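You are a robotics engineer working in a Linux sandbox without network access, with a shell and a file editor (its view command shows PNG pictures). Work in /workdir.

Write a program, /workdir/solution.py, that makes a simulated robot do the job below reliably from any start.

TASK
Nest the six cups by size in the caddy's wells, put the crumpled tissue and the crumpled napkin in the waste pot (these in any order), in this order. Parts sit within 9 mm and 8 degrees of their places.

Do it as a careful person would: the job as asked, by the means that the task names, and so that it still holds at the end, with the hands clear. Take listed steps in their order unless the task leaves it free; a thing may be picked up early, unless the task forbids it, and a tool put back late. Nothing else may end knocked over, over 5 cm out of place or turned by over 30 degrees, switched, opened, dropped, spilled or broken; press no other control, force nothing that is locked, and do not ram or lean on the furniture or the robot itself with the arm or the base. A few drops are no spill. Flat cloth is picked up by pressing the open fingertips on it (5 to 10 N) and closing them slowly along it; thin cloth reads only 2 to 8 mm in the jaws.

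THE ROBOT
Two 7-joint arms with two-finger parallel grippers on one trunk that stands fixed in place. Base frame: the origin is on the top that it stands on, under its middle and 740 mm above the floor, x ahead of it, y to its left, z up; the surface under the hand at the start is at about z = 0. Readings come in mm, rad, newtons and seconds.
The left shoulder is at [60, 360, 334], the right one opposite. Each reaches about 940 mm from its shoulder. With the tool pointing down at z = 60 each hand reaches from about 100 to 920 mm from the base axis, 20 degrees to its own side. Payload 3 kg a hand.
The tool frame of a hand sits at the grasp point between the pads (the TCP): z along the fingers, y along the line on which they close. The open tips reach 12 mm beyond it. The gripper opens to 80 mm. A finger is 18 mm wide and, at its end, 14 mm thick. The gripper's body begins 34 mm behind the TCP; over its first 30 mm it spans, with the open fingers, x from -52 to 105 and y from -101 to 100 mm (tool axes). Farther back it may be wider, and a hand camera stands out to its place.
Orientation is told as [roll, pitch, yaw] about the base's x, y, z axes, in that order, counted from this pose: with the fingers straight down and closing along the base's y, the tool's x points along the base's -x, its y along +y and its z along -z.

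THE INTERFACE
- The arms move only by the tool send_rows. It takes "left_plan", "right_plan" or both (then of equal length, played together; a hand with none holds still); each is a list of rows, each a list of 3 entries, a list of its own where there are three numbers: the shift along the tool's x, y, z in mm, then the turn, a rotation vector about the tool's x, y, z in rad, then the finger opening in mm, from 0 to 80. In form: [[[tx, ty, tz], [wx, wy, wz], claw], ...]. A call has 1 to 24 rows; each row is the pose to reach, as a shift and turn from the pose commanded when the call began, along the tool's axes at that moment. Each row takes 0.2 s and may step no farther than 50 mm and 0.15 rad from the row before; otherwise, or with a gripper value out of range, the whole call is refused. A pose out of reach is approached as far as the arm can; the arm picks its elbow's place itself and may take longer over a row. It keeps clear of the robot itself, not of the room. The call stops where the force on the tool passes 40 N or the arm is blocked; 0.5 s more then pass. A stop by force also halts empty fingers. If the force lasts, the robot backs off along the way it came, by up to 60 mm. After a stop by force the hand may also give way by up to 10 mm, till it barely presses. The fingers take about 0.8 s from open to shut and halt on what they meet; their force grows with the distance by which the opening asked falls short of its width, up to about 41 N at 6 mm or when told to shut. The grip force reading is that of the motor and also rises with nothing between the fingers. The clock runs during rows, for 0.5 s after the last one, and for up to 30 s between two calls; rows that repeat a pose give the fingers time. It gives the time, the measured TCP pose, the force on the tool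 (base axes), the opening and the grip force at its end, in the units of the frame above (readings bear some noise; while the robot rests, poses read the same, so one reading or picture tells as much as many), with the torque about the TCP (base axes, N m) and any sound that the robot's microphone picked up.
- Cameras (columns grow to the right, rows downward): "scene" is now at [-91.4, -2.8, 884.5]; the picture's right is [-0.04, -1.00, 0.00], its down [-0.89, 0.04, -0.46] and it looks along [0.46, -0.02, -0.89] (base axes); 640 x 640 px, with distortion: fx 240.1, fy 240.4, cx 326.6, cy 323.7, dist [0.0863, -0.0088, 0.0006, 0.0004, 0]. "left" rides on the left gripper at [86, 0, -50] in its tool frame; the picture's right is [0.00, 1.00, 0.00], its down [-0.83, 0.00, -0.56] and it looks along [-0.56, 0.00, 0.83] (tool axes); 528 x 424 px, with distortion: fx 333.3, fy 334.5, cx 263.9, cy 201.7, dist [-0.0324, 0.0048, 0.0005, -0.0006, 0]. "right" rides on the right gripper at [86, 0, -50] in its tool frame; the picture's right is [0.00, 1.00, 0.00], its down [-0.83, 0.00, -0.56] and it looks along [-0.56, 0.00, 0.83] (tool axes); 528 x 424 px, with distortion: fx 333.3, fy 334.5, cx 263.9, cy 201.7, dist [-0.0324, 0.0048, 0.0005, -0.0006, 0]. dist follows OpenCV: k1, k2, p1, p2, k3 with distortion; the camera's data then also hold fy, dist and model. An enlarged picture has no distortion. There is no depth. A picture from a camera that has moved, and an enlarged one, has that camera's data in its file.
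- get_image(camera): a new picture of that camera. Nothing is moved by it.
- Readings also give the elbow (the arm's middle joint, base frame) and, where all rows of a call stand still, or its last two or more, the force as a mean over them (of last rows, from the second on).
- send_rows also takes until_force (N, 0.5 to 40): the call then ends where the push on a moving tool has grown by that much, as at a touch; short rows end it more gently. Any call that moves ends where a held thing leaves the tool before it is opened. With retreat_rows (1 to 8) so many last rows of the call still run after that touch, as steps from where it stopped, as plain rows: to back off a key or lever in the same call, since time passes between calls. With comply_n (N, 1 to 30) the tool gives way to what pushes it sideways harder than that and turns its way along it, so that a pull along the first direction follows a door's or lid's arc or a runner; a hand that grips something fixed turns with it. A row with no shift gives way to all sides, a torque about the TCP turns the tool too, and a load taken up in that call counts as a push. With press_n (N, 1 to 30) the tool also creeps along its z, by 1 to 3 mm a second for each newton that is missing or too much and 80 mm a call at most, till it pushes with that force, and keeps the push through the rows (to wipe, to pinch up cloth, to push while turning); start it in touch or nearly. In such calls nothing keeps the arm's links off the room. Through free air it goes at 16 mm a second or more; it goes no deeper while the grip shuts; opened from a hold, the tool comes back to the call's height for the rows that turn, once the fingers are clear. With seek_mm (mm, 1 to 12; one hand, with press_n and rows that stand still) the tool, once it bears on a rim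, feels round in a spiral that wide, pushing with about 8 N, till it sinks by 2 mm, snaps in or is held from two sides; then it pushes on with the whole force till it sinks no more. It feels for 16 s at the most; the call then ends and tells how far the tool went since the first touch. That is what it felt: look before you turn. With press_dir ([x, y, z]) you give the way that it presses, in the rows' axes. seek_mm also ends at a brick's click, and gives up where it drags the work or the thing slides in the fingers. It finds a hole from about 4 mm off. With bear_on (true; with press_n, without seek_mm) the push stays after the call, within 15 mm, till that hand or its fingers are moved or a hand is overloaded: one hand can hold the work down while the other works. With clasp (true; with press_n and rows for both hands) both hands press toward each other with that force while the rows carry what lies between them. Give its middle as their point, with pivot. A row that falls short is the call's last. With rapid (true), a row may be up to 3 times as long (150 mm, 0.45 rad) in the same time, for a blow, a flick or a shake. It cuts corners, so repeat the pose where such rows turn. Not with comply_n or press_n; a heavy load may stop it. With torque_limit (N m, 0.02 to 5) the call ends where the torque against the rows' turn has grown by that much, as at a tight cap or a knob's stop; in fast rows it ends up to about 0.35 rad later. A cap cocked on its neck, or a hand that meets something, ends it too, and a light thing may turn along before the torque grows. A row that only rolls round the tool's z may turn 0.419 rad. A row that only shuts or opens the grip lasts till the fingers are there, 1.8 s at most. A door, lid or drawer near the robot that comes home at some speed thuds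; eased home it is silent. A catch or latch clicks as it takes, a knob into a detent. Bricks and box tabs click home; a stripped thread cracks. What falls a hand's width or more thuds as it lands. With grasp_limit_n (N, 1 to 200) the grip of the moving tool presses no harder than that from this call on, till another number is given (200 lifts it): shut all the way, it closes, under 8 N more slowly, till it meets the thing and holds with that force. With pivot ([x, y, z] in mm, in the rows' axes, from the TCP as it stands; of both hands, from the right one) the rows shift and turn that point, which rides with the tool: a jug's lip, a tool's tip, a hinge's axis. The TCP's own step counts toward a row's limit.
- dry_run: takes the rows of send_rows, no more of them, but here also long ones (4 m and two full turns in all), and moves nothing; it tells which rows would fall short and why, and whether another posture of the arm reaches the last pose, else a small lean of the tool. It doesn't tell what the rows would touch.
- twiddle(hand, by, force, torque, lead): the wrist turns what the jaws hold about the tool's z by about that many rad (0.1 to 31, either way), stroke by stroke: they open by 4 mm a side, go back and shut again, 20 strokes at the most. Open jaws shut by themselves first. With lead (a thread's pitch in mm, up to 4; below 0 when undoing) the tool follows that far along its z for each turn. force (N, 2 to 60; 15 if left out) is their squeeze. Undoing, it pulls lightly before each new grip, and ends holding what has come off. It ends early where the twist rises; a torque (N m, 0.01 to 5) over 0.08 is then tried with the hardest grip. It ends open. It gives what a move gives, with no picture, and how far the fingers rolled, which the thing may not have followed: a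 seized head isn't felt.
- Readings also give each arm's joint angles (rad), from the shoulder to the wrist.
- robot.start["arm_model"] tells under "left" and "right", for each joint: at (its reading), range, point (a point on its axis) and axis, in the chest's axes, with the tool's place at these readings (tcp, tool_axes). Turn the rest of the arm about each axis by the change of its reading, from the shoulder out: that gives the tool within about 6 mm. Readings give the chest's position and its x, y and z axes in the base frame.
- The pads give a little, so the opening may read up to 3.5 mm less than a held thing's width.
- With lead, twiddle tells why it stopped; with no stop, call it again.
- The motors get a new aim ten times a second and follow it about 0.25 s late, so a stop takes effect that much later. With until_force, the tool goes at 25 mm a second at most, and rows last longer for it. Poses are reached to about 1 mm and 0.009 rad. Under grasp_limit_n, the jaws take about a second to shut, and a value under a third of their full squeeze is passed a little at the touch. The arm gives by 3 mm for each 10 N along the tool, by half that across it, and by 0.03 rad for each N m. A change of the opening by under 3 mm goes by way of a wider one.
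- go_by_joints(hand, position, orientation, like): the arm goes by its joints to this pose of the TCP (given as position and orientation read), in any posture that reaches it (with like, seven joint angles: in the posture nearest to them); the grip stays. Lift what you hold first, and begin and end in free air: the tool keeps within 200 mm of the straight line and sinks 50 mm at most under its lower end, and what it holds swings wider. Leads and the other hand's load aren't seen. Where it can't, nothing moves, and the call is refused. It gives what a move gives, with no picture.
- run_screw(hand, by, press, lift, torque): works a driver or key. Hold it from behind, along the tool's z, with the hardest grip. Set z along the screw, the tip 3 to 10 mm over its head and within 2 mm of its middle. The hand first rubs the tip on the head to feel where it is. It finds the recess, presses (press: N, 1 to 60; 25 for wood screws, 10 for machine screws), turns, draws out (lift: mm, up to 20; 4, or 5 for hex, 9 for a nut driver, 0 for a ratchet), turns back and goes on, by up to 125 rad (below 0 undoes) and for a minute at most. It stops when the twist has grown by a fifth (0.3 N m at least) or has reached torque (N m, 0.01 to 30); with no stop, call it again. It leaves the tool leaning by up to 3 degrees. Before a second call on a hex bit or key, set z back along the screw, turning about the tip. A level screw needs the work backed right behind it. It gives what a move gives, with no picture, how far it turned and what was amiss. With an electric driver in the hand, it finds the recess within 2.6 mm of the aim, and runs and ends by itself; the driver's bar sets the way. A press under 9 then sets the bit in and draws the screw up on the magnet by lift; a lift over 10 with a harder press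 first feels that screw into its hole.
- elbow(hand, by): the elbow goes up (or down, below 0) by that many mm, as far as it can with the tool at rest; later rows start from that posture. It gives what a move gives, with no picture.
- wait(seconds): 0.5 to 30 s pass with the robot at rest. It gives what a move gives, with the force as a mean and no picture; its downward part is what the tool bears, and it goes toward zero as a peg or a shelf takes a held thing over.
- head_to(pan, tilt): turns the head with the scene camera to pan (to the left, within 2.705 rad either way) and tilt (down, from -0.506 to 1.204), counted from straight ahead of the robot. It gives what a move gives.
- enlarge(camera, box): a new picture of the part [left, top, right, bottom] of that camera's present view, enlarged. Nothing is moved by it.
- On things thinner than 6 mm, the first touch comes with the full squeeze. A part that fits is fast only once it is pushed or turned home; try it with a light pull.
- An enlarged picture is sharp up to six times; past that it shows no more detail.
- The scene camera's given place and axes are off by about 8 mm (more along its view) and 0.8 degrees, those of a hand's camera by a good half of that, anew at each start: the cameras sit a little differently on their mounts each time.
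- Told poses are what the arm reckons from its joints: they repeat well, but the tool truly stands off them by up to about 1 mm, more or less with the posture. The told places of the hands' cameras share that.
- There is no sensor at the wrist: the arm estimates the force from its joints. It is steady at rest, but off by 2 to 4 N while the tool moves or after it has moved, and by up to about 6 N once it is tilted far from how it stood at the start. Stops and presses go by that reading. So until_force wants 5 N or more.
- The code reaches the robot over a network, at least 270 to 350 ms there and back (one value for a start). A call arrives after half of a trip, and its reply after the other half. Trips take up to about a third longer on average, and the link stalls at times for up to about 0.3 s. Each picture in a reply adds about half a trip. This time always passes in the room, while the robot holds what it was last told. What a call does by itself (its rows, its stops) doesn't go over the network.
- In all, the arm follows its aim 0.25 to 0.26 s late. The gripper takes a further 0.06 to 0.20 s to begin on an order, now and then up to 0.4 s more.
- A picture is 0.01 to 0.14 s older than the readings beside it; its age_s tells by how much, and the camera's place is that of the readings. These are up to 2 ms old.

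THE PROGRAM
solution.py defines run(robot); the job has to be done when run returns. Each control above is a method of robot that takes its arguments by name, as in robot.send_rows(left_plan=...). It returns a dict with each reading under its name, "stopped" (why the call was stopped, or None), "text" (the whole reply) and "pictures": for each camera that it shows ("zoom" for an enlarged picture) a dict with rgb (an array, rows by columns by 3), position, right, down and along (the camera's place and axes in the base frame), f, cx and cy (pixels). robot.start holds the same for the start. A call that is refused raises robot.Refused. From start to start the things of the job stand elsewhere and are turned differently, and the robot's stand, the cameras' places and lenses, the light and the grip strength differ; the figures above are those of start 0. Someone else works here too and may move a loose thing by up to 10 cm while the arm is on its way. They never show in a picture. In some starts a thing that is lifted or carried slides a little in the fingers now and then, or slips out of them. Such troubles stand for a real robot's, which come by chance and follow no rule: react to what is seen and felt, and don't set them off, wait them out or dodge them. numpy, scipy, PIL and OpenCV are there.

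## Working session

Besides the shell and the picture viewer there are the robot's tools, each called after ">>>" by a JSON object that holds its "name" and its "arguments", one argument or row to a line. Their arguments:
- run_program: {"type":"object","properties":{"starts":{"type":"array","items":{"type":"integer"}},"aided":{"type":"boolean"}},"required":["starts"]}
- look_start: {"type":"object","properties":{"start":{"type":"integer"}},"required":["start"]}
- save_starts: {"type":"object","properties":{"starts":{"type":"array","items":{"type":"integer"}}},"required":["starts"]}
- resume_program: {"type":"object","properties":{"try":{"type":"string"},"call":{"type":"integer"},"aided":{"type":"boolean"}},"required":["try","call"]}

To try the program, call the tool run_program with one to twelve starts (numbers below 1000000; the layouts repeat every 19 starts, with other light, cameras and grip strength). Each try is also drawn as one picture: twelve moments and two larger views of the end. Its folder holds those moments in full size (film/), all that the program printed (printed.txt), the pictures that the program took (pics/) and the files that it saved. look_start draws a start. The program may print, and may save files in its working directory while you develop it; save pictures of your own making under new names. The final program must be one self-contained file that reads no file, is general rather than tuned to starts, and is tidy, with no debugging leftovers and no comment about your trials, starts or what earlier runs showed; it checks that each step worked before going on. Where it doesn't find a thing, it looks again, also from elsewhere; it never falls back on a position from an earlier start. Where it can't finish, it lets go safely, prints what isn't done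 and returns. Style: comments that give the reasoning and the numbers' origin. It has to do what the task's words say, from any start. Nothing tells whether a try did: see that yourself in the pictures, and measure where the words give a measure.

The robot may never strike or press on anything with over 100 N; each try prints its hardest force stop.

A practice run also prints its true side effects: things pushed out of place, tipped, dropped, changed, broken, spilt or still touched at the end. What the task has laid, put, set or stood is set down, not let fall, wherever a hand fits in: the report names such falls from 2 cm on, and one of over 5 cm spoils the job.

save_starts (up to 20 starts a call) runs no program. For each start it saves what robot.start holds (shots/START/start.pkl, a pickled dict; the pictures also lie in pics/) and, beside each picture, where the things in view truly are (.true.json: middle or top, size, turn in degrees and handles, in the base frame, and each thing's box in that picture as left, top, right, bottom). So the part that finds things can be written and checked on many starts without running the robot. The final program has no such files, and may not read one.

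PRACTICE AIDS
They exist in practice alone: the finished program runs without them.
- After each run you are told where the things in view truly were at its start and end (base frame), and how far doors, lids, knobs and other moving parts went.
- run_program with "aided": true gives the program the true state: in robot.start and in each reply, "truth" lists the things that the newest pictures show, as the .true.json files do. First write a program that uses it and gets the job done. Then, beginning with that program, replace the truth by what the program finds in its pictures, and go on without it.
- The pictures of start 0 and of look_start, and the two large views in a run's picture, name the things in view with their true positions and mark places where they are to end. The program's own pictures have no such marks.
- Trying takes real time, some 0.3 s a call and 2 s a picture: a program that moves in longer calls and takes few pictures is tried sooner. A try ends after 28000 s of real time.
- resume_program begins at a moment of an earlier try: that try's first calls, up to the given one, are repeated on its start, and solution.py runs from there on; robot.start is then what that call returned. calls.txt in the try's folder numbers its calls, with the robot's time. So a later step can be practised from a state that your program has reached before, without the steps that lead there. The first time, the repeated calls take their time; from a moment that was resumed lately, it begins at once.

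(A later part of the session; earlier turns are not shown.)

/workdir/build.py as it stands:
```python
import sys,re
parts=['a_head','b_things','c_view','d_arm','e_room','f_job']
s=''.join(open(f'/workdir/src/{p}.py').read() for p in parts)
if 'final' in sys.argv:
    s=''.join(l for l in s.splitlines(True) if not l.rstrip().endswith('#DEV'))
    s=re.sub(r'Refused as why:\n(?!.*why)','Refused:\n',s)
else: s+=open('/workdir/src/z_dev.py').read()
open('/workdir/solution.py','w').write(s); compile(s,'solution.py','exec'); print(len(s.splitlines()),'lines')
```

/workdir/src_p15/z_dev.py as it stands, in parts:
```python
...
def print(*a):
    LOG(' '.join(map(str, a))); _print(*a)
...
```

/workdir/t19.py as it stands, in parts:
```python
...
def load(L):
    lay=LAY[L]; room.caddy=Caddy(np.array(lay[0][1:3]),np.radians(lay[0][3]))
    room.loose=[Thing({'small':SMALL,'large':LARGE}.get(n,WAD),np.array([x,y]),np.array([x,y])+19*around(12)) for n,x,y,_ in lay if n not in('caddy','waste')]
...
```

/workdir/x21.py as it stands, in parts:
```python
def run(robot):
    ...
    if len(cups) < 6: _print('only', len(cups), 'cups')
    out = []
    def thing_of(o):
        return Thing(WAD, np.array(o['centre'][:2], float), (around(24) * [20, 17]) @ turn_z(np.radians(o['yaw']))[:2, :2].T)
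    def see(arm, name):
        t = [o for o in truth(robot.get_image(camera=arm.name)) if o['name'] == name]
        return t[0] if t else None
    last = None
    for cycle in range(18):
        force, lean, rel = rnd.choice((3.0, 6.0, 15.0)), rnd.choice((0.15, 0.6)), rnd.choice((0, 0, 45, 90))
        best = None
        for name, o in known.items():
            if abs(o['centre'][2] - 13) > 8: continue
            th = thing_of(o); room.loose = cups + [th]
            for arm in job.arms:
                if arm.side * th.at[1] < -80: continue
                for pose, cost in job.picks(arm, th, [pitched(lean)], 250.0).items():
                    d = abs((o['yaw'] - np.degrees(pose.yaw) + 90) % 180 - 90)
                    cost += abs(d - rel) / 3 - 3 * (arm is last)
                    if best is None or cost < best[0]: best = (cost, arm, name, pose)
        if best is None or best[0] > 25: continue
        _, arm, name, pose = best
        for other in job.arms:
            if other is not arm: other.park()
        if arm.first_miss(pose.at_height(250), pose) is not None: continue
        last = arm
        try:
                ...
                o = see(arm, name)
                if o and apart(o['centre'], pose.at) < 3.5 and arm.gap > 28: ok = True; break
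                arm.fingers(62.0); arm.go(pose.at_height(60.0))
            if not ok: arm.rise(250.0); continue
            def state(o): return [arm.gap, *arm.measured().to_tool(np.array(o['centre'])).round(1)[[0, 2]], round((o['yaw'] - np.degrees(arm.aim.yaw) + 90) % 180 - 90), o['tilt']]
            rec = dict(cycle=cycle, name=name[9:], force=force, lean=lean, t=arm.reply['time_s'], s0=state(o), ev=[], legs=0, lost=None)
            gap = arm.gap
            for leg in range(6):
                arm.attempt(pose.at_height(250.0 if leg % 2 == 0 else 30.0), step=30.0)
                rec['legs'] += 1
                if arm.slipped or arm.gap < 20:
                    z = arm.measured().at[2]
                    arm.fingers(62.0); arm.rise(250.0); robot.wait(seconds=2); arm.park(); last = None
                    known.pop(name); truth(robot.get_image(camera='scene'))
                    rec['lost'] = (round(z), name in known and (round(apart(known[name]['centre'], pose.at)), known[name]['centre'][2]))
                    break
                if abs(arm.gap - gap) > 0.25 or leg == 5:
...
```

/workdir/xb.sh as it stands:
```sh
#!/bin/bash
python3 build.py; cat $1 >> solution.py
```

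>>> {"name": "run_program", "arguments": {
  "starts": [30013,5534,529,313],
  "aided": true
}}

```text
start 30013: the program ran to its end; ended at 659 s after 354 calls; force stops 0; side effects: none; picture: runs/078_start30013/film.png
truly, at the start (base frame, mm): cup caddy middle [260.0, -37.0, 35.0], turned 42.0 degrees; small used cup middle [182.0, -237.0, 34.0], turned 68.0 degrees; small used cup middle [600.0, 14.0, 34.0], turned 149.0 degrees; small used cup middle [478.0, 11.0, 34.0], turned -113.0 degrees; large used cup middle [195.0, 250.0, 78.0], turned 151.0 degrees; large used cup middle [346.0, 178.0, 78.0], turned -163.0 degrees; large used cup middle [363.0, -316.0, 78.0], turned 149.0 degrees; crumpled tissue middle [232.0, -329.0, 14.0], turned -153.0 degrees; waste pot top [319.0, 17.0, 14.0], turned 42.0 degrees; crumpled napkin middle [426.0, 335.0, 12.0], turned -103.0 degrees
truly, at the end (base frame, mm): cup caddy middle [260.0, -37.0, 35.0], turned 42.0 degrees; small used cup middle [182.0, -237.0, 34.0], turned 68.0 degrees; small used cup middle [600.0, 14.0, 34.0], turned 149.0 degrees; small used cup middle [478.0, 11.0, 34.0], turned -113.0 degrees; large used cup middle [195.0, 250.0, 78.0], turned 151.0 degrees; large used cup middle [346.0, 178.0, 78.0], turned -163.0 degrees; large used cup middle [363.0, -316.0, 78.0], turned 149.0 degrees; crumpled tissue middle [232.0, -329.0, 14.0], turned -153.0 degrees; waste pot top [319.0, 17.0, 14.0], turned 42.0 degrees; crumpled napkin middle [429.0, 327.0, 12.0], turned -70.0 degrees
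18 cycles 0 lost

start 5534: the program ran to its end; ended at 48 s after 27 calls; force stops 0; side effects: none; picture: runs/078_start5534/film.png
truly, at the start (base frame, mm): cup caddy middle [186.0, -82.0, 35.0], turned -176.0 degrees; small used cup middle [110.0, -220.0, 34.0], turned 123.0 degrees; small used cup middle [388.0, -30.0, 34.0], turned -132.0 degrees; small used cup middle [459.0, -134.0, 34.0], turned 111.0 degrees; large used cup middle [294.0, 131.0, 78.0], turned -64.0 degrees; large used cup middle [484.0, 158.0, 78.0], turned 151.0 degrees; large used cup middle [354.0, -257.0, 78.0], turned 164.0 degrees; crumpled tissue middle [210.0, -266.0, 14.0], turned 164.0 degrees; waste pot top [105.0, -87.0, 14.0], turned -176.0 degrees; crumpled napkin middle [215.0, 268.0, 12.0], turned 54.0 degrees
truly, at the end (base frame, mm): cup caddy middle [186.0, -82.0, 35.0], turned -176.0 degrees; small used cup middle [110.0, -220.0, 34.0], turned 123.0 degrees; small used cup middle [388.0, -30.0, 34.0], turned -132.0 degrees; small used cup middle [459.0, -134.0, 34.0], turned 111.0 degrees; large used cup middle [294.0, 131.0, 78.0], turned -64.0 degrees; large used cup middle [484.0, 158.0, 78.0], turned 151.0 degrees; large used cup middle [354.0, -257.0, 78.0], turned 164.0 degrees; crumpled tissue middle [210.0, -266.0, 14.0], turned 164.0 degrees; waste pot top [105.0, -87.0, 14.0], turned -176.0 degrees; crumpled napkin middle [212.0, 263.0, 12.0], turned 40.0 degrees
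1 cycles 0 lost

start 529: the program ran to its end; ended at 335 s after 184 calls; force stops 0; side effects: none; picture: runs/078_start529/film.png
truly, at the start (base frame, mm): cup caddy middle [329.0, -171.0, 35.0], turned 27.0 degrees; small used cup middle [223.0, -368.0, 34.0], turned -145.0 degrees; small used cup middle [549.0, -47.0, 34.0], turned -104.0 degrees; small used cup middle [555.0, -155.0, 34.0], turned 136.0 degrees; large used cup middle [316.0, 115.0, 78.0], turned 143.0 degrees; large used cup middle [463.0, 85.0, 78.0], turned -92.0 degrees; large used cup middle [464.0, -359.0, 78.0], turned 18.0 degrees; crumpled tissue middle [342.0, -318.0, 14.0], turned 76.0 degrees; waste pot top [402.0, -135.0, 14.0], turned 27.0 degrees; crumpled napkin middle [278.0, 326.0, 12.0], turned 128.0 degrees
truly, at the end (base frame, mm): cup caddy middle [329.0, -171.0, 35.0], turned 27.0 degrees; small used cup middle [223.0, -368.0, 34.0], turned -145.0 degrees; small used cup middle [549.0, -47.0, 34.0], turned -104.0 degrees; small used cup middle [555.0, -155.0, 34.0], turned 136.0 degrees; large used cup middle [316.0, 115.0, 78.0], turned 143.0 degrees; large used cup middle [463.0, 85.0, 78.0], turned -92.0 degrees; large used cup middle [464.0, -359.0, 78.0], turned 18.0 degrees; crumpled tissue middle [342.0, -318.0, 14.0], turned 76.0 degrees; waste pot top [402.0, -135.0, 14.0], turned 27.0 degrees; crumpled napkin middle [263.0, 320.0, 12.0], turned 137.0 degrees
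9 cycles 1 lost

start 313: the program ran to its end; ended at 489 s after 259 calls; force stops 0; side effects: none; picture: runs/078_start313/film.png
truly, at the start (base frame, mm): cup caddy middle [227.0, -39.0, 35.0], turned -94.0 degrees; small used cup middle [246.0, -251.0, 34.0], turned 82.0 degrees; small used cup middle [599.0, 18.0, 34.0], turned -10.0 degrees; small used cup middle [395.0, -7.0, 34.0], turned -177.0 degrees; large used cup middle [331.0, 190.0, 78.0], turned 168.0 degrees; large used cup middle [516.0, 264.0, 78.0], turned 152.0 degrees; large used cup middle [417.0, -206.0, 78.0], turned -99.0 degrees; crumpled tissue middle [378.0, -348.0, 14.0], turned 72.0 degrees; waste pot top [222.0, -120.0, 14.0], turned -94.0 degrees; crumpled napkin middle [366.0, 321.0, 12.0], turned 118.0 degrees
truly, at the end (base frame, mm): cup caddy middle [227.0, -39.0, 35.0], turned -94.0 degrees; small used cup middle [246.0, -251.0, 34.0], turned 82.0 degrees; small used cup middle [599.0, 18.0, 34.0], turned -10.0 degrees; small used cup middle [395.0, -7.0, 34.0], turned -177.0 degrees; large used cup middle [331.0, 190.0, 78.0], turned 168.0 degrees; large used cup middle [516.0, 264.0, 78.0], turned 152.0 degrees; large used cup middle [417.0, -206.0, 78.0], turned -99.0 degrees; crumpled tissue middle [347.0, -301.0, 11.0], turned -86.0 degrees; waste pot top [222.0, -120.0, 14.0], turned -94.0 degrees; crumpled napkin middle [362.0, 318.0, 12.0], turned 117.0 degrees
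13 cycles 1 lost
```

```bash
cd /workdir; cat > t53.py <<'E'
import json,glob,sys
for f in sorted(glob.glob(f'runs/{sys.argv[1]}_*/out.json')):
    print(f)
    for r in json.load(open(f)):
        ev=[e for e in r['ev'] if abs(e[1][0]-r['s0'][0])>0.25 or abs(e[1][1]-r['s0'][1])>1.5 or abs(e[1][2]-r['s0'][2])>1.5 or e[1][4]>r['s0'][4]+2]
        if ev or r['lost'] or len(sys.argv)>2: print(' ',r['cycle'],r['name'][:3],r['force'],r['lean'],int(r['t']),r['s0'],ev,r['legs'],r['lost'])
E
python3 t53.py 078 all
```

```text
runs/078_start30013/out.json
  0 nap 15.0 0.15 21 [33.2, 0.1, 3.5, 2, 0] [] 6 None
  1 nap 3.0 0.6 57 [38.5, -3.1, 4.1, -87, 0] [] 6 None
  2 nap 3.0 0.6 95 [33.8, -2.9, 4.6, 4, 0] [] 6 None
  3 nap 3.0 0.6 130 [33.5, -2.9, 4.3, 4, 0] [[0, [33.8, -2.7, 4.5, 4, 0]], [1, [33.0, -4.1, 6.7, 11, 10]], [5, [33.0, -4.3, 6.3, 11, 10]]] 6 None
  4 nap 15.0 0.6 166 [34.5, -3.4, 4.2, -4, 0] [[5, [33.2, -4.2, 1.6, 6, 5]]] 6 None
  5 nap 3.0 0.6 201 [33.5, -3.4, 4.5, 5, 0] [[2, [33.0, -4.6, 6.0, 11, 12]], [5, [33.0, -4.9, 5.7, 11, 11]]] 6 None
  6 nap 15.0 0.6 236 [34.5, -3.3, 4.3, -5, 1] [] 6 None
  7 nap 6.0 0.15 271 [35.0, -0.4, 3.6, -4, 0] [[2, [33.5, 0.3, 4.8, 10, 8]], [5, [33.2, 0.8, 7.0, 9, 16]]] 6 None
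  8 nap 3.0 0.15 307 [38.8, -1.2, 3.9, 85, 0] [] 6 None
  9 nap 6.0 0.6 342 [38.5, -2.9, 4.7, 85, 0] [[1, [38.2, -3.0, 4.7, 84, 3]], [5, [38.0, -3.1, 5.4, 84, 4]]] 6 None
  10 nap 3.0 0.6 379 [33.5, -2.8, 4.0, 9, 0] [] 6 None
  11 nap 15.0 0.15 414 [33.0, -0.3, 3.3, 9, 0] [[0, [32.5, -0.6, 2.7, 8, 7]], [5, [32.5, -0.4, 2.1, 8, 7]]] 6 None
  12 nap 3.0 0.6 450 [33.5, -2.4, 4.7, 8, 0] [] 6 None
  13 nap 3.0 0.6 487 [38.2, -3.5, 4.0, 83, 0] [[5, [38.0, -3.5, 5.0, 79, 9]]] 6 None
  14 nap 6.0 0.15 524 [37.5, -0.1, 3.8, 48, 0] [[2, [37.2, -0.1, 4.3, 49, 4]], [5, [37.2, 0.4, 3.9, 49, 4]]] 6 None
  15 nap 3.0 0.6 562 [33.5, -3.6, 4.6, 4, 0] [[5, [33.5, -1.9, 4.5, 5, 0]]] 6 None
  16 nap 15.0 0.15 597 [33.0, -1.2, 3.6, 4, 0] [] 6 None
  17 nap 6.0 0.6 632 [33.5, -3.6, 4.7, 5, 0] [] 6 None
runs/078_start313/out.json
  0 tis 6.0 0.15 21 [35.7, -0.8, 2.1, -34, 0] [] 6 None
  1 tis 15.0 0.6 56 [32.9, -2.2, 2.4, -4, 0] [[0, [32.3, -3.4, 5.9, -4, 10]], [1, [31.9, -4.1, 5.7, -3, 12]], [5, [31.9, -3.2, 5.7, -3, 13]]] 6 None
  2 tis 15.0 0.6 90 [32.7, -2.4, 2.9, -4, 1] [[0, [31.7, -5.6, 7.1, -3, 14]], [5, [31.7, -4.8, 7.2, -3, 14]]] 6 None
  3 nap 3.0 0.15 134 [38.6, -0.3, 3.5, 88, 1] [] 6 None
  4 tis 15.0 0.15 174 [38.4, -1.0, 2.3, -48, 1] [] 5 [160, [58, 11.0]]
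  6 nap 6.0 0.15 211 [38.4, -0.7, 3.4, 88, 0] [[5, [38.2, -0.3, 4.1, 88, 3]]] 6 None
  7 nap 3.0 0.6 249 [34.0, -2.8, 4.3, 13, 0] [] 6 None
  9 nap 3.0 0.15 285 [38.8, -0.4, 3.2, 88, 0] [[5, [38.6, -0.1, 2.9, 88, 3]]] 6 None
  11 nap 15.0 0.6 320 [36.9, -4.2, 3.8, 58, 0] [] 6 None
  12 nap 3.0 0.15 356 [38.4, -0.7, 3.2, 89, 0] [[1, [38.0, -0.8, 4.0, 89, 6]], [5, [38.2, -0.5, 4.0, 88, 6]]] 6 None
  13 nap 6.0 0.6 394 [37.4, -2.9, 4.7, 43, 0] [] 6 None
  14 nap 15.0 0.6 427 [37.2, -3.3, 5.0, 42, 0] [] 6 None
  17 nap 3.0 0.6 463 [37.2, -2.9, 4.2, 57, 0] [] 6 None
runs/078_start529/out.json
  5 nap 15.0 0.6 24 [34.1, -3.5, 4.5, -52, 0] [] 6 None
  6 nap 6.0 0.6 59 [34.4, -3.7, 4.2, -53, 0] [] 6 None
  7 nap 15.0 0.6 94 [34.1, -3.6, 4.6, -53, 0] [] 6 None
  9 nap 6.0 0.6 129 [34.4, -3.1, 4.2, -53, 1] [] 6 None
  11 nap 3.0 0.6 165 [34.4, -3.1, 4.3, -53, 0] [] 6 None
  13 nap 6.0 0.6 201 [38.4, -2.1, 4.6, -83, 0] [] 6 None
  15 nap 3.0 0.6 238 [34.4, -3.5, 4.3, -54, 0] [[5, [34.4, -1.1, 0.9, -55, 4]]] 6 None
  16 nap 6.0 0.6 273 [34.4, -2.6, 4.2, -54, 1] [] 6 None
  17 nap 3.0 0.6 308 [38.8, -3.4, 4.3, -83, 0] [] 4 [32, [14, 12.0]]
runs/078_start5534/out.json
  3 nap 15.0 0.6 21 [35.0, -2.0, 4.8, 23, 0] [[4, [32.4, 1.6, 5.9, 9, 9]], [5, [32.4, 2.6, 6.3, 9, 9]]] 6 None
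```

```bash
cd /workdir; sed -i 's/rnd.choice((3.0, 6.0, 15.0)), rnd.choice((0.15, 0.6)), rnd.choice((0, 0, 45, 90))/(5.0, 15.0)[cycle % 2], rnd.choice((0.15, 0.3, 0.6)), rnd.choice((0, 0, 45, 90))/; s/250.0 if leg % 2 == 0 else 30.0/250.0 if leg % 2 == 0 else 45.0/; s/for cycle in range(18)/for cycle in range(26)/; s/cost += abs(d - rel) \/ 3 - 3 \* (arm is last)/cost += abs(d - rel) \/ 3 - 3 * (arm is last) - 6 * ("tissue" in name)/' x21.py; ./xb.sh x21.py
```

```text
1562 lines
```

>>> {"name": "run_program", "arguments": {
  "starts": [313,529,301,406,408,409,20008,20010,20013,221],
  "aided": true
}}

```text
start 313: the program ran to its end; ended at 508 s after 275 calls; force stops 0; side effects: none; picture: runs/079_start313/film.png
truly, at the start (base frame, mm): cup caddy middle [227.0, -39.0, 35.0], turned -94.0 degrees; small used cup middle [246.0, -251.0, 34.0], turned 82.0 degrees; small used cup middle [599.0, 18.0, 34.0], turned -10.0 degrees; small used cup middle [395.0, -7.0, 34.0], turned -177.0 degrees; large used cup middle [331.0, 190.0, 78.0], turned 168.0 degrees; large used cup middle [516.0, 264.0, 78.0], turned 152.0 degrees; large used cup middle [417.0, -206.0, 78.0], turned -99.0 degrees; crumpled tissue middle [378.0, -348.0, 14.0], turned 72.0 degrees; waste pot top [222.0, -120.0, 14.0], turned -94.0 degrees; crumpled napkin middle [366.0, 321.0, 12.0], turned 118.0 degrees
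truly, at the end (base frame, mm): cup caddy middle [227.0, -39.0, 35.0], turned -94.0 degrees; small used cup middle [246.0, -251.0, 34.0], turned 82.0 degrees; small used cup middle [599.0, 18.0, 34.0], turned -10.0 degrees; small used cup middle [395.0, -7.0, 34.0], turned -177.0 degrees; large used cup middle [331.0, 190.0, 78.0], turned 168.0 degrees; large used cup middle [516.0, 264.0, 78.0], turned 152.0 degrees; large used cup middle [417.0, -206.0, 78.0], turned -99.0 degrees; crumpled tissue middle [408.0, -305.0, 11.0], turned 147.0 degrees; waste pot top [222.0, -120.0, 14.0], turned -94.0 degrees; crumpled napkin middle [360.0, 318.0, 12.0], turned 110.0 degrees
14 cycles 1 lost

start 529: the program ran to its end; ended at 606 s after 323 calls; force stops 0; side effects: none; picture: runs/079_start529/film.png
truly, at the start (base frame, mm): cup caddy middle [329.0, -171.0, 35.0], turned 27.0 degrees; small used cup middle [223.0, -368.0, 34.0], turned -145.0 degrees; small used cup middle [549.0, -47.0, 34.0], turned -104.0 degrees; small used cup middle [555.0, -155.0, 34.0], turned 136.0 degrees; large used cup middle [316.0, 115.0, 78.0], turned 143.0 degrees; large used cup middle [463.0, 85.0, 78.0], turned -92.0 degrees; large used cup middle [464.0, -359.0, 78.0], turned 18.0 degrees; crumpled tissue middle [342.0, -318.0, 14.0], turned 76.0 degrees; waste pot top [402.0, -135.0, 14.0], turned 27.0 degrees; crumpled napkin middle [278.0, 326.0, 12.0], turned 128.0 degrees
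truly, at the end (base frame, mm): cup caddy middle [329.0, -171.0, 35.0], turned 27.0 degrees; small used cup middle [223.0, -368.0, 34.0], turned -145.0 degrees; small used cup middle [549.0, -47.0, 34.0], turned -104.0 degrees; small used cup middle [555.0, -155.0, 34.0], turned 136.0 degrees; large used cup middle [316.0, 115.0, 78.0], turned 143.0 degrees; large used cup middle [463.0, 85.0, 78.0], turned -92.0 degrees; large used cup middle [464.0, -359.0, 78.0], turned 18.0 degrees; crumpled tissue middle [342.0, -318.0, 14.0], turned 76.0 degrees; waste pot top [402.0, -135.0, 14.0], turned 27.0 degrees; crumpled napkin middle [279.0, 330.0, 12.0], turned 128.0 degrees
16 cycles 0 lost

start 301: the program ran to its end; ended at 728 s after 398 calls; force stops 0; side effects: wad was dropped, not set down; picture: runs/079_start301/film.png
truly, at the start (base frame, mm): cup caddy middle [329.0, -171.0, 35.0], turned 27.0 degrees; small used cup middle [223.0, -368.0, 34.0], turned -145.0 degrees; small used cup middle [549.0, -47.0, 34.0], turned -104.0 degrees; small used cup middle [555.0, -155.0, 34.0], turned 136.0 degrees; large used cup middle [316.0, 115.0, 78.0], turned 143.0 degrees; large used cup middle [463.0, 85.0, 78.0], turned -92.0 degrees; large used cup middle [464.0, -359.0, 78.0], turned 18.0 degrees; crumpled tissue middle [342.0, -318.0, 14.0], turned 76.0 degrees; waste pot top [402.0, -135.0, 14.0], turned 27.0 degrees; crumpled napkin middle [278.0, 326.0, 12.0], turned 128.0 degrees
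truly, at the end (base frame, mm): cup caddy middle [329.0, -171.0, 35.0], turned 27.0 degrees; small used cup middle [223.0, -368.0, 34.0], turned -145.0 degrees; small used cup middle [549.0, -47.0, 34.0], turned -104.0 degrees; small used cup middle [555.0, -155.0, 34.0], turned 136.0 degrees; large used cup middle [316.0, 115.0, 78.0], turned 143.0 degrees; large used cup middle [463.0, 85.0, 78.0], turned -92.0 degrees; large used cup middle [464.0, -359.0, 78.0], turned 18.0 degrees; crumpled tissue middle [342.0, -318.0, 14.0], turned 76.0 degrees; waste pot top [402.0, -135.0, 14.0], turned 27.0 degrees; crumpled napkin middle [304.0, 309.0, 12.0], turned -141.0 degrees
20 cycles 1 lost

start 406: the program ran to its end; ended at 901 s after 450 calls; force stops 0; side effects: none; picture: runs/079_start406/film.png
truly, at the start (base frame, mm): cup caddy middle [283.0, 4.0, 35.0], turned -94.0 degrees; small used cup middle [164.0, -144.0, 34.0], turned -69.0 degrees; small used cup middle [427.0, -52.0, 34.0], turned -99.0 degrees; small used cup middle [531.0, -14.0, 34.0], turned -152.0 degrees; large used cup middle [198.0, 239.0, 78.0], turned -61.0 degrees; large used cup middle [631.0, 148.0, 78.0], turned -40.0 degrees; large used cup middle [434.0, -255.0, 78.0], turned -18.0 degrees; crumpled tissue middle [287.0, -258.0, 14.0], turned -148.0 degrees; waste pot top [277.0, -76.0, 14.0], turned -94.0 degrees; crumpled napkin middle [509.0, 236.0, 12.0], turned 122.0 degrees
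truly, at the end (base frame, mm): cup caddy middle [283.0, 4.0, 35.0], turned -94.0 degrees; small used cup middle [164.0, -144.0, 34.0], turned -69.0 degrees; small used cup middle [427.0, -52.0, 34.0], turned -99.0 degrees; small used cup middle [531.0, -14.0, 34.0], turned -152.0 degrees; large used cup middle [198.0, 239.0, 78.0], turned -61.0 degrees; large used cup middle [631.0, 148.0, 78.0], turned -40.0 degrees; large used cup middle [434.0, -255.0, 78.0], turned -18.0 degrees; crumpled tissue middle [287.0, -258.0, 14.0], turned -148.0 degrees; waste pot top [277.0, -76.0, 14.0], turned -94.0 degrees; crumpled napkin middle [503.0, 223.0, 12.0], turned 157.0 degrees
22 cycles 0 lost

start 408: the program ran to its end; ended at 765 s after 406 calls; force stops 0; side effects: none; picture: runs/079_start408/film.png
truly, at the start (base frame, mm): cup caddy middle [227.0, -39.0, 35.0], turned -94.0 degrees; small used cup middle [246.0, -251.0, 34.0], turned 82.0 degrees; small used cup middle [599.0, 18.0, 34.0], turned -10.0 degrees; small used cup middle [395.0, -7.0, 34.0], turned -177.0 degrees; large used cup middle [331.0, 190.0, 78.0], turned 168.0 degrees; large used cup middle [516.0, 264.0, 78.0], turned 152.0 degrees; large used cup middle [417.0, -206.0, 78.0], turned -99.0 degrees; crumpled tissue middle [378.0, -348.0, 14.0], turned 72.0 degrees; waste pot top [222.0, -120.0, 14.0], turned -94.0 degrees; crumpled napkin middle [366.0, 321.0, 12.0], turned 118.0 degrees
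truly, at the end (base frame, mm): cup caddy middle [227.0, -39.0, 35.0], turned -94.0 degrees; small used cup middle [246.0, -251.0, 34.0], turned 82.0 degrees; small used cup middle [599.0, 18.0, 34.0], turned -10.0 degrees; small used cup middle [395.0, -7.0, 34.0], turned -177.0 degrees; large used cup middle [331.0, 190.0, 78.0], turned 168.0 degrees; large used cup middle [516.0, 264.0, 78.0], turned 152.0 degrees; large used cup middle [417.0, -206.0, 78.0], turned -99.0 degrees; crumpled tissue middle [322.0, -252.0, 14.0], turned 51.0 degrees; waste pot top [222.0, -120.0, 14.0], turned -94.0 degrees; crumpled napkin middle [371.0, 317.0, 12.0], turned 111.0 degrees
21 cycles 1 lost

start 409: the program ran to its end; ended at 968 s after 506 calls; force stops 0; side effects: none; picture: runs/079_start409/film.png
truly, at the start (base frame, mm): cup caddy middle [366.0, -40.0, 35.0], turned -87.0 degrees; small used cup middle [343.0, -313.0, 34.0], turned 10.0 degrees; small used cup middle [552.0, 0.0, 34.0], turned 81.0 degrees; small used cup middle [542.0, -96.0, 34.0], turned 168.0 degrees; large used cup middle [206.0, 187.0, 78.0], turned 51.0 degrees; large used cup middle [544.0, 176.0, 78.0], turned -158.0 degrees; large used cup middle [471.0, -281.0, 78.0], turned 58.0 degrees; crumpled tissue middle [211.0, -308.0, 14.0], turned -74.0 degrees; waste pot top [370.0, -121.0, 14.0], turned -87.0 degrees; crumpled napkin middle [405.0, 281.0, 12.0], turned -145.0 degrees
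truly, at the end (base frame, mm): cup caddy middle [366.0, -40.0, 35.0], turned -87.0 degrees; small used cup middle [343.0, -313.0, 34.0], turned 10.0 degrees; small used cup middle [552.0, 0.0, 34.0], turned 81.0 degrees; small used cup middle [542.0, -96.0, 34.0], turned 168.0 degrees; large used cup middle [206.0, 187.0, 78.0], turned 51.0 degrees; large used cup middle [544.0, 176.0, 78.0], turned -158.0 degrees; large used cup middle [471.0, -281.0, 78.0], turned 58.0 degrees; crumpled tissue middle [211.0, -308.0, 14.0], turned -74.0 degrees; waste pot top [370.0, -121.0, 14.0], turned -87.0 degrees; crumpled napkin middle [394.0, 285.0, 12.0], turned 177.0 degrees
26 cycles 0 lost

start 20008: the program ran to its end; ended at 936 s after 513 calls; force stops 0; side effects: none; picture: runs/079_start20008/film.png
truly, at the start (base frame, mm): cup caddy middle [325.0, -100.0, 35.0], turned -90.0 degrees; small used cup middle [167.0, -220.0, 34.0], turned 20.0 degrees; small used cup middle [591.0, -97.0, 34.0], turned 71.0 degrees; small used cup middle [444.0, -240.0, 34.0], turned -76.0 degrees; large used cup middle [163.0, 124.0, 78.0], turned -160.0 degrees; large used cup middle [533.0, 105.0, 78.0], turned 142.0 degrees; large used cup middle [340.0, -310.0, 78.0], turned -84.0 degrees; crumpled tissue middle [310.0, -413.0, 14.0], turned 25.0 degrees; waste pot top [325.0, -181.0, 14.0], turned -90.0 degrees; crumpled napkin middle [298.0, 326.0, 12.0], turned 133.0 degrees
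truly, at the end (base frame, mm): cup caddy middle [325.0, -100.0, 35.0], turned -90.0 degrees; small used cup middle [167.0, -220.0, 34.0], turned 20.0 degrees; small used cup middle [591.0, -97.0, 34.0], turned 71.0 degrees; small used cup middle [444.0, -240.0, 34.0], turned -76.0 degrees; large used cup middle [163.0, 124.0, 78.0], turned -160.0 degrees; large used cup middle [533.0, 105.0, 78.0], turned 142.0 degrees; large used cup middle [340.0, -310.0, 78.0], turned -84.0 degrees; crumpled tissue middle [305.0, -415.0, 14.0], turned 35.0 degrees; waste pot top [325.0, -181.0, 14.0], turned -90.0 degrees; crumpled napkin middle [306.0, 326.0, 12.0], turned 158.0 degrees
25 cycles 0 lost

start 20010: the program ran to its end; ended at 966 s after 503 calls; force stops 0; side effects: none; picture: runs/079_start20010/film.png
truly, at the start (base frame, mm): cup caddy middle [278.0, -61.0, 35.0], turned -103.0 degrees; small used cup middle [356.0, -318.0, 34.0], turned 103.0 degrees; small used cup middle [419.0, -111.0, 34.0], turned 69.0 degrees; small used cup middle [525.0, -75.0, 34.0], turned -83.0 degrees; large used cup middle [130.0, 159.0, 78.0], turned -41.0 degrees; large used cup middle [473.0, 106.0, 78.0], turned -110.0 degrees; large used cup middle [502.0, -288.0, 78.0], turned -4.0 degrees; crumpled tissue middle [263.0, -433.0, 14.0], turned 112.0 degrees; waste pot top [260.0, -140.0, 14.0], turned -103.0 degrees; crumpled napkin middle [401.0, 310.0, 12.0], turned 35.0 degrees
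truly, at the end (base frame, mm): cup caddy middle [278.0, -61.0, 35.0], turned -103.0 degrees; small used cup middle [356.0, -318.0, 34.0], turned 103.0 degrees; small used cup middle [419.0, -111.0, 34.0], turned 69.0 degrees; small used cup middle [525.0, -75.0, 34.0], turned -83.0 degrees; large used cup middle [130.0, 159.0, 78.0], turned -41.0 degrees; large used cup middle [473.0, 106.0, 78.0], turned -110.0 degrees; large used cup middle [502.0, -288.0, 78.0], turned -4.0 degrees; waste pot top [260.0, -140.0, 14.0], turned -103.0 degrees; crumpled napkin middle [405.0, 298.0, 12.0], turned 49.0 degrees
25 cycles 0 lost

start 20013: the program ran to its end; ended at 908 s after 478 calls; force stops 0; side effects: none; picture: runs/079_start20013/film.png
truly, at the start (base frame, mm): cup caddy middle [321.0, -12.0, 35.0], turned 64.0 degrees; small used cup middle [122.0, -90.0, 34.0], turned 176.0 degrees; small used cup middle [513.0, 49.0, 34.0], turned -127.0 degrees; small used cup middle [486.0, -134.0, 34.0], turned 34.0 degrees; large used cup middle [106.0, 141.0, 78.0], turned -134.0 degrees; large used cup middle [577.0, 172.0, 78.0], turned 170.0 degrees; large used cup middle [332.0, -246.0, 78.0], turned 146.0 degrees; waste pot top [357.0, 60.0, 14.0], turned 64.0 degrees; crumpled napkin middle [314.0, 345.0, 12.0], turned -117.0 degrees
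truly, at the end (base frame, mm): cup caddy middle [321.0, -12.0, 35.0], turned 64.0 degrees; small used cup middle [122.0, -90.0, 34.0], turned 176.0 degrees; small used cup middle [513.0, 49.0, 34.0], turned -127.0 degrees; small used cup middle [486.0, -134.0, 34.0], turned 34.0 degrees; large used cup middle [106.0, 141.0, 78.0], turned -134.0 degrees; large used cup middle [577.0, 172.0, 78.0], turned 170.0 degrees; large used cup middle [332.0, -246.0, 78.0], turned 146.0 degrees; waste pot top [357.0, 60.0, 14.0], turned 64.0 degrees; crumpled napkin middle [321.0, 346.0, 12.0], turned -100.0 degrees
24 cycles 0 lost

start 221: the program ran to its end; ended at 997 s after 515 calls; force stops 0; side effects: none; picture: runs/079_start221/film.png
truly, at the start (base frame, mm): cup caddy middle [260.0, -37.0, 35.0], turned 42.0 degrees; small used cup middle [182.0, -237.0, 34.0], turned 68.0 degrees; small used cup middle [600.0, 14.0, 34.0], turned 149.0 degrees; small used cup middle [478.0, 11.0, 34.0], turned -113.0 degrees; large used cup middle [195.0, 250.0, 78.0], turned 151.0 degrees; large used cup middle [346.0, 178.0, 78.0], turned -163.0 degrees; large used cup middle [363.0, -316.0, 78.0], turned 149.0 degrees; crumpled tissue middle [232.0, -329.0, 14.0], turned -153.0 degrees; waste pot top [319.0, 17.0, 14.0], turned 42.0 degrees; crumpled napkin middle [426.0, 335.0, 12.0], turned -103.0 degrees
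truly, at the end (base frame, mm): cup caddy middle [260.0, -37.0, 35.0], turned 42.0 degrees; small used cup middle [182.0, -237.0, 34.0], turned 68.0 degrees; small used cup middle [600.0, 14.0, 34.0], turned 149.0 degrees; small used cup middle [478.0, 11.0, 34.0], turned -113.0 degrees; large used cup middle [195.0, 250.0, 78.0], turned 151.0 degrees; large used cup middle [346.0, 178.0, 78.0], turned -163.0 degrees; large used cup middle [363.0, -316.0, 78.0], turned 149.0 degrees; crumpled tissue middle [232.0, -329.0, 14.0], turned -153.0 degrees; waste pot top [319.0, 17.0, 14.0], turned 42.0 degrees; crumpled napkin middle [426.0, 327.0, 12.0], turned -67.0 degrees
26 cycles 0 lost
```

```bash
cd /workdir; cat > t54.py <<'E'
import json,glob,numpy as np
R=[r|{'f':f.split('/')[1]} for f in sorted(glob.glob('runs/07[89]_*/out.json')) for r in json.load(open(f))]
for r in R:
    if r['lost']: print(r['f'],r['name'],r['force'],r['lean'],r['s0'],r['ev'],r['legs'],r['lost'])
for name in ('tissue','napkin'):
  for F in ((3,5,6),(15,)):
    for g in ((0,34.3),(34.3,36.5),(36.5,50)):
        S=[r for r in R if r['name']==name and r['force'] in F and g[0]<=r['s0'][0]<g[1]]
        d=[np.hypot(r['ev'][-1][1][1]-r['s0'][1],r['ev'][-1][1][2]-r['s0'][2]) for r in S if not r['lost'] and r['ev']]
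        d=np.array(d)
        if S: print(name,F,g,'n',len(S),'lost',sum(bool(r['lost']) for r in S),'slid>1.8',(d>1.8).sum(),'>4',(d>4).sum(),'max %.1f'%d.max() if len(d) else '')
E
python3 t54.py
```

```text
078_start313 tissue 15.0 0.15 [38.4, -1.0, 2.3, -48, 1] [] 5 [160, [58, 11.0]]
078_start529 napkin 3.0 0.6 [38.8, -3.4, 4.3, -83, 0] [] 4 [32, [14, 12.0]]
079_start301 napkin 5.0 0.6 [38.3, -3.4, 3.3, -82, 0] [] 2 [166, [26, 12.0]]
079_start313 tissue 5.0 0.15 [38.8, -0.6, 2.0, -50, 0] [] 3 [96, [52, 11.0]]
079_start408 tissue 15.0 0.6 [38.8, -1.4, 3.0, -51, 0] [] 4 [67, [111, 14.0]]
tissue (3, 5, 6) (0, 34.3) n 10 lost 0 slid>1.8 4 >4 0 max 3.8
tissue (3, 5, 6) (34.3, 36.5) n 1 lost 0 slid>1.8 0 >4 0 max 0.7
tissue (3, 5, 6) (36.5, 50) n 6 lost 1 slid>1.8 0 >4 0 max 1.0
tissue (15,) (0, 34.3) n 8 lost 0 slid>1.8 3 >4 2 max 4.9
tissue (15,) (34.3, 36.5) n 1 lost 0 slid>1.8 0 >4 0 max 1.6
tissue (15,) (36.5, 50) n 10 lost 2 slid>1.8 2 >4 0 max 3.2
napkin (3, 5, 6) (0, 34.3) n 27 lost 0 slid>1.8 3 >4 0 max 2.4
napkin (3, 5, 6) (34.3, 36.5) n 43 lost 0 slid>1.8 6 >4 2 max 4.6
napkin (3, 5, 6) (36.5, 50) n 47 lost 2 slid>1.8 2 >4 0 max 2.5
napkin (15,) (0, 34.3) n 36 lost 0 slid>1.8 7 >4 0 max 3.5
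napkin (15,) (34.3, 36.5) n 45 lost 0 slid>1.8 7 >4 1 max 4.8
napkin (15,) (36.5, 50) n 26 lost 0 slid>1.8 2 >4 0 max 2.6
```

```bash
cd /workdir; python3 - <<'E'
import glob,re,collections
rows=collections.defaultdict(list)
for f in sorted(glob.glob('runs/06[3-9]*/log.txt')+glob.glob('runs/070*/log.txt')):
    s=int(re.search(r'start(\d+)',f)[1])
    for l in open(f):
        m=re.search(r'plan (\w+) paper wad at \[\s*(\S+)\s+(\S+?)\s*\].*?pick yaw (\S+) lean (\S+)',l)
        if m: p=m.groups()
        m=re.search(r'#(\d+) wad gap ([\d.]+) alike ([\d.]+)',l)
        if m: rows[(s%19,'L' if float(p[2])>0 else 'R')].append('%s(%s %s/%s%s)'%(m[2],p[0][0],p[3],p[4],'' if float(m[3])>0.55 else ' rolled'))
for k in sorted(rows): print(k,' '.join(rows[k]))
E
grep -n "def find_wads" -A62 src/c_view.py; grep -n "def find_again" -A22 src/c_view.py; grep -n "def likeness" -A22 src/c_view.py
```

```text
(0, 'L') 34.2(l 0.00/0.45)
(0, 'R') 40.0(l 0.26/0.30)
(1, 'L') 34.4(l 0.00/0.45) 35.2(l -0.52/0.45) 34.8(l -0.00/0.45)
(1, 'R') 33.0(r 0.26/0.45) 33.3(r 0.26/0.45) 34.0(l -2.36/-0.30)
(2, 'L') 34.2(l -0.79/0.15) 34.3(l -0.79/0.15) 34.2(l -0.79/0.15)
(2, 'R') 32.5(l -3.93/0.30) 32.8(l -3.93/0.30) 32.5(l -3.93/0.30)
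(3, 'L') 36.5(l 0.00/0.15) 32.9(l 0.52/0.15) 32.9(l 0.52/0.15) 33.0(l 0.52/0.15)
(3, 'R') 34.0(r -0.79/0.45) 34.3(r -0.79/0.45) 34.1(r -0.79/0.45) 34.2(r -0.79/0.45)
(4, 'L') 37.0(r 0.00/0.60) 37.0(l -0.00/0.60) 37.0(l -0.00/0.60)
(4, 'R') 38.9(r -1.05/0.60) 38.9(r -1.05/0.60) 38.5(l -4.71/0.00)
(5, 'L') 38.0(l -0.79/0.60) 38.0(l -0.79/0.60) 32.9(r 0.00/0.30) 37.8(l -0.79/0.60) 37.4(l 0.00/0.60) 38.0(l -0.79/0.60) 37.9(l -0.79/0.60)
(5, 'R') 33.1(r -0.26/0.60) 33.1(r -0.26/0.60) 33.1(r -0.26/0.75) 33.1(r -0.26/0.75) 33.0(r -0.26/0.60) 33.2(r -0.26/0.60) 33.4(r -0.26/0.60)
(6, 'L') 36.6(l -0.00/0.45) 36.5(l 0.00/0.45) 36.7(l 0.00/0.45)
(6, 'R') 33.6(r 1.31/0.00) 32.9(r 1.31/0.15) 32.8(r 1.57/0.15)
(7, 'L') 33.0(l -1.05/0.00) 35.4(l -0.52/0.15) 34.4(l 0.00/0.15) 34.4(l 0.00/0.15) 35.2(l -0.79/0.15)
(7, 'R') 33.0(l -2.36/0.00) 32.4(l 0.52/0.30) 40.7(l 0.00/0.30) 33.0(l -2.36/0.00) 32.8(l -2.36/0.00)
(8, 'L') 37.8(l 0.52/0.30) 33.1(l -0.26/0.30) 37.9(l 0.26/0.30) 38.0(l 0.26/0.30) 36.2(l -0.00/0.45)
(8, 'R') 33.2(r 0.00/0.45) 34.0(r -0.26/0.15) 33.1(r 0.00/0.00) 34.6(l 0.26/0.45) 34.6(l 0.26/0.45) 33.0(l 0.00/0.45)
(9, 'L') 35.4(l -0.79/0.30) 34.8(l -0.00/0.30)
(9, 'R') 39.8(l -3.93/0.30) 32.7(l -1.83/0.00)
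(10, 'L') 34.6(r 3.40/0.15) 32.9(l 0.52/0.15) 32.9(l 0.52/0.15)
(10, 'R') 39.8(r 0.79/0.60) 39.7(r 0.79/0.60) 39.8(r 0.79/0.60)
(11, 'L') 36.8(l 0.52/0.30) 37.4(l 0.79/0.30)
(11, 'R') 32.8(l -3.67/0.30) 32.9(l -3.67/0.30)
(12, 'L') 33.5(r 4.19/0.45) 33.6(l 1.05/0.15) 33.6(l 1.05/0.15)
(12, 'R') 32.9(r 0.52/0.60) 32.9(r 0.26/0.60 rolled) 33.1(r 0.26/0.60) 32.8(r 0.26/0.60 rolled) 33.2(r 0.26/0.60)
(13, 'L') 33.0(l 0.52/0.15) 32.5(l -0.79/0.30) 33.0(l 0.52/0.15) 33.0(l 0.52/0.15)
(13, 'R') 39.8(r 0.52/0.45) 32.6(l -1.05/0.00) 34.1(l -1.31/0.15)
(14, 'L') 35.4(l 0.00/0.30) 33.0(l -0.79/0.30)
(14, 'R') 32.7(r 1.31/0.15) 32.8(r 1.31/0.15)
(15, 'L') 34.3(l -0.00/0.45) 34.3(l -0.00/0.45) 34.3(l 0.00/0.45) 34.6(l 0.00/0.45) 34.4(l 0.00/0.45)
(15, 'R') 38.8(r 0.79/0.60) 38.7(r 0.79/0.60) 38.6(r 0.79/0.60) 38.9(r 0.79/0.60) 38.8(r 0.79/0.60)
(16, 'L') 35.6(r -0.26/0.30) 35.6(r -0.26/0.30) 35.4(r -0.26/0.30)
(16, 'R') 39.1(r -0.26/0.45) 39.1(r -0.26/0.45) 39.1(r -0.26/0.45)
(17, 'L') 32.9(l -0.79/0.15) 32.9(l -0.79/0.15) 33.0(l -0.79/0.15)
(17, 'R') 33.6(l -3.67/0.30) 33.5(l -3.67/0.30) 33.9(l -3.67/0.30)
(18, 'L') 35.4(l -0.00/0.45) 35.3(l 0.00/0.45)
(18, 'R') 32.6(l 0.00/0.30) 32.4(l 0.00/0.15)
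283:def find_wads(view, low, high):
284-    """Compact, creased patches of a wad's size: 35 by 41 mm, and up to 14 more with blur and slant."""
285-    cells = grid(low - 40, high + 40, 1.0)
286-    # Deep shade is so grainy that it looks creased too. It has a tone of about -0.8, either wad over -0.3.
287-    tone = np.nan_to_num(view.sample(view.light + 2 * view.warm, lifted(cells, WAD.height / 2)))
288-    wads = []
289-    for patches in creased(view, cells):
290-        for line in cv2.findContours(patches, cv2.RETR_EXTERNAL, cv2.CHAIN_APPROX_NONE)[0]:
291-            outline = cells[line[:, 0, 1], line[:, 0, 0]]
292-            at, widths = (outline.min(0) + outline.max(0)) / 2, np.ptp(outline @ around(24).T, axis=0)
293-            if (widths.min() > 27 and widths.max() < 64 and cv2.contourArea(line) > 0.62 * widths.min() * widths.max()
294-                    and np.median(tone[np.linalg.norm(cells - at, axis=-1) < 12]) > -0.45
295-                    and all(apart(at, wad.at) > SAME for wad in wads)):
296-                wads.append(Thing(WAD, at, outline))
297-    return [wad for wad in wads if (TABLE[0] < wad.at).all() and (wad.at < TABLE[1]).all()]
298-
299-
300-def find_again(view, thing):
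301-    """A thing that is still about where it was, else None. Less evidence has to do than for finding it:
302-    near the hand a rim is shaded and partly hidden, and a wad's shadow may join its patch."""
303-    kind = thing.kind
304-    if kind is WAD:
305-        for wad in find_wads(view, thing.at - 70, thing.at + 70):
306-            if apart(wad.at, thing.at) < SAME:
307-                return wad
308-        cells = grid(thing.at - 110, thing.at + 110, 1.0)
309-        core = next(creased(view, cells))[np.linalg.norm(cells - thing.at, axis=-1) < 13]
310-        LOG('wad core %.2f' % core.mean(), 2)  #DEV
311-        return thing if core.mean() > 0.95 else None
312-    shown = view.shown(lifted(thing.at + kind.radius * SPOKES, kind.height))
313-    ring = trace_ring(view, thing.at, kind.radius, kind.height, 6.0, max(0.2, 0.55 * shown))
314-    LOG('ring again %s of %.2f' % (ring and (round(ring.share, 2), round(ring.radius, 1)), shown), 2)  #DEV
315-    return ring and Thing(kind, ring.at)
316-
317-
318-def likeness(before, after, at):
319-    """How alike two pictures from the same place show the creases round a point, up to 1. They may have
320-    shifted by 8 to the side, which is how closing jaws centre a thing, and by 3 across that."""
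321-    cells = at + grid([-15, -20], [15, 20], 0.5) @ after.axes[[1, 0]]
322-
323-    def creases(view):
324-        crisp = cv2.GaussianBlur(view.light, (0, 0), 1.5) - cv2.GaussianBlur(view.light, (0, 0), 8.0)
325-        return np.nan_to_num(view.sample(crisp, cells))
326-
327-    return cv2.matchTemplate(creases(before), creases(after)[6:-6, 16:-16], cv2.TM_CCOEFF_NORMED).max()
328-
329-
330-def fit_mounts(rings):
331-    """The errors of the cameras' mounts that make all sightings of each ring agree, and the misfit.
332-    Uncorrected, the head camera misplaces things by up to 25 mm and a hand camera by up to 11."""
333-    cameras = ("scene", "left", "right")
334-    spreads = np.array([[8, 8, 15, 0.014, 0.014, 0.014]] + [[4.5, 4.5, 8, 0.008, 0.008, 0.008]] * 2)   # as told
335-    firsts, owners = [], []
336-    for ring in rings:   # two cups of a size stand at least 58 mm apart
337-        same = [i for i, first in enumerate(firsts) if first.z == ring.z and apart(first.at, ring.at) < 40]
338-        owners.append(same[0] if same else len(firsts))
339-        firsts += [] if same else [ring]
340-
341-    def misfits(guess):
342-        mounts, middles = guess[:18].reshape(3, 6) * spreads, guess[18:].reshape(-1, 2)
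343-        parts = [guess[:18]]
344-        for ring, owner in zip(rings, owners):
345-            view = ring.view.mounted(mounts[cameras.index(ring.view.camera)])
300:def find_again(view, thing):
301-    """A thing that is still about where it was, else None. Less evidence has to do than for finding it:
302-    near the hand a rim is shaded and partly hidden, and a wad's shadow may join its patch."""
303-    kind = thing.kind
304-    if kind is WAD:
305-        for wad in find_wads(view, thing.at - 70, thing.at + 70):
306-            if apart(wad.at, thing.at) < SAME:
307-                return wad
308-        cells = grid(thing.at - 110, thing.at + 110, 1.0)
309-        core = next(creased(view, cells))[np.linalg.norm(cells - thing.at, axis=-1) < 13]
310-        LOG('wad core %.2f' % core.mean(), 2)  #DEV
311-        return thing if core.mean() > 0.95 else None
312-    shown = view.shown(lifted(thing.at + kind.radius * SPOKES, kind.height))
313-    ring = trace_ring(view, thing.at, kind.radius, kind.height, 6.0, max(0.2, 0.55 * shown))
314-    LOG('ring again %s of %.2f' % (ring and (round(ring.share, 2), round(ring.radius, 1)), shown), 2)  #DEV
315-    return ring and Thing(kind, ring.at)
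316-
317-
318-def likeness(before, after, at):
319-    """How alike two pictures from the same place show the creases round a point, up to 1. They may have
320-    shifted by 8 to the side, which is how closing jaws centre a thing, and by 3 across that."""
321-    cells = at + grid([-15, -20], [15, 20], 0.5) @ after.axes[[1, 0]]
322-
318:def likeness(before, after, at):
319-    """How alike two pictures from the same place show the creases round a point, up to 1. They may have
320-    shifted by 8 to the side, which is how closing jaws centre a thing, and by 3 across that."""
321-    cells = at + grid([-15, -20], [15, 20], 0.5) @ after.axes[[1, 0]]
322-
323-    def creases(view):
324-        crisp = cv2.GaussianBlur(view.light, (0, 0), 1.5) - cv2.GaussianBlur(view.light, (0, 0), 8.0)
325-        return np.nan_to_num(view.sample(crisp, cells))
326-
327-    return cv2.matchTemplate(creases(before), creases(after)[6:-6, 16:-16], cv2.TM_CCOEFF_NORMED).max()
328-
329-
330-def fit_mounts(rings):
331-    """The errors of the cameras' mounts that make all sightings of each ring agree, and the misfit.
332-    Uncorrected, the head camera misplaces things by up to 25 mm and a hand camera by up to 11."""
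333-    cameras = ("scene", "left", "right")
334-    spreads = np.array([[8, 8, 15, 0.014, 0.014, 0.014]] + [[4.5, 4.5, 8, 0.008, 0.008, 0.008]] * 2)   # as told
335-    firsts, owners = [], []
336-    for ring in rings:   # two cups of a size stand at least 58 mm apart
337-        same = [i for i, first in enumerate(firsts) if first.z == ring.z and apart(first.at, ring.at) < 40]
338-        owners.append(same[0] if same else len(firsts))
339-        firsts += [] if same else [ring]
340-
```

```bash
cd /workdir; python3 - <<'E'
import json,glob,numpy as np,collections
R=[r for f in sorted(glob.glob('runs/07[89]_*/out.json')) for r in json.load(open(f))]
for name in ('tissue','napkin'):
    d=collections.defaultdict(list)
    for r in R:
        if r['name']==name and r['force']<8: d[int(round(r['s0'][3]/8)*8)].append(r['s0'][0])
    print(name,[(k,min(v),max(v)) for k,v in sorted(d.items())])
for g in ((36,37),(37,38),(38,39),(39,45)):
    S=[r for r in R if g[0]<=r['s0'][0]<g[1]]; print(g,len(S),sum(bool(r['lost']) for r in S))
E
```

```text
tissue [(-80, 39.2, 39.2), (-64, 40.1, 40.1), (-48, 38.6, 39.3), (-32, 35.7, 35.7), (-16, 34.0, 34.0), (-8, 33.0, 33.0), (0, 33.0, 33.5), (8, 31.9, 32.5), (88, 40.0, 40.0)]
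napkin [(-88, 38.5, 38.8), (-80, 38.2, 38.8), (-56, 34.4, 34.4), (-48, 34.4, 35.5), (-40, 35.5, 36.0), (-32, 35.8, 35.8), (-24, 35.9, 35.9), (-16, 35.5, 35.5), (-8, 34.7, 35.2), (0, 33.5, 35.0), (8, 33.0, 33.5), (16, 33.8, 35.1), (32, 36.4, 36.4), (40, 37.4, 37.5), (48, 37.5, 37.8), (56, 37.0, 37.4), (72, 36.9, 36.9), (80, 38.2, 38.4), (88, 38.2, 38.8)]
(36, 37) 7 0
(37, 38) 32 0
(38, 39) 43 5
(39, 45) 9 0
```

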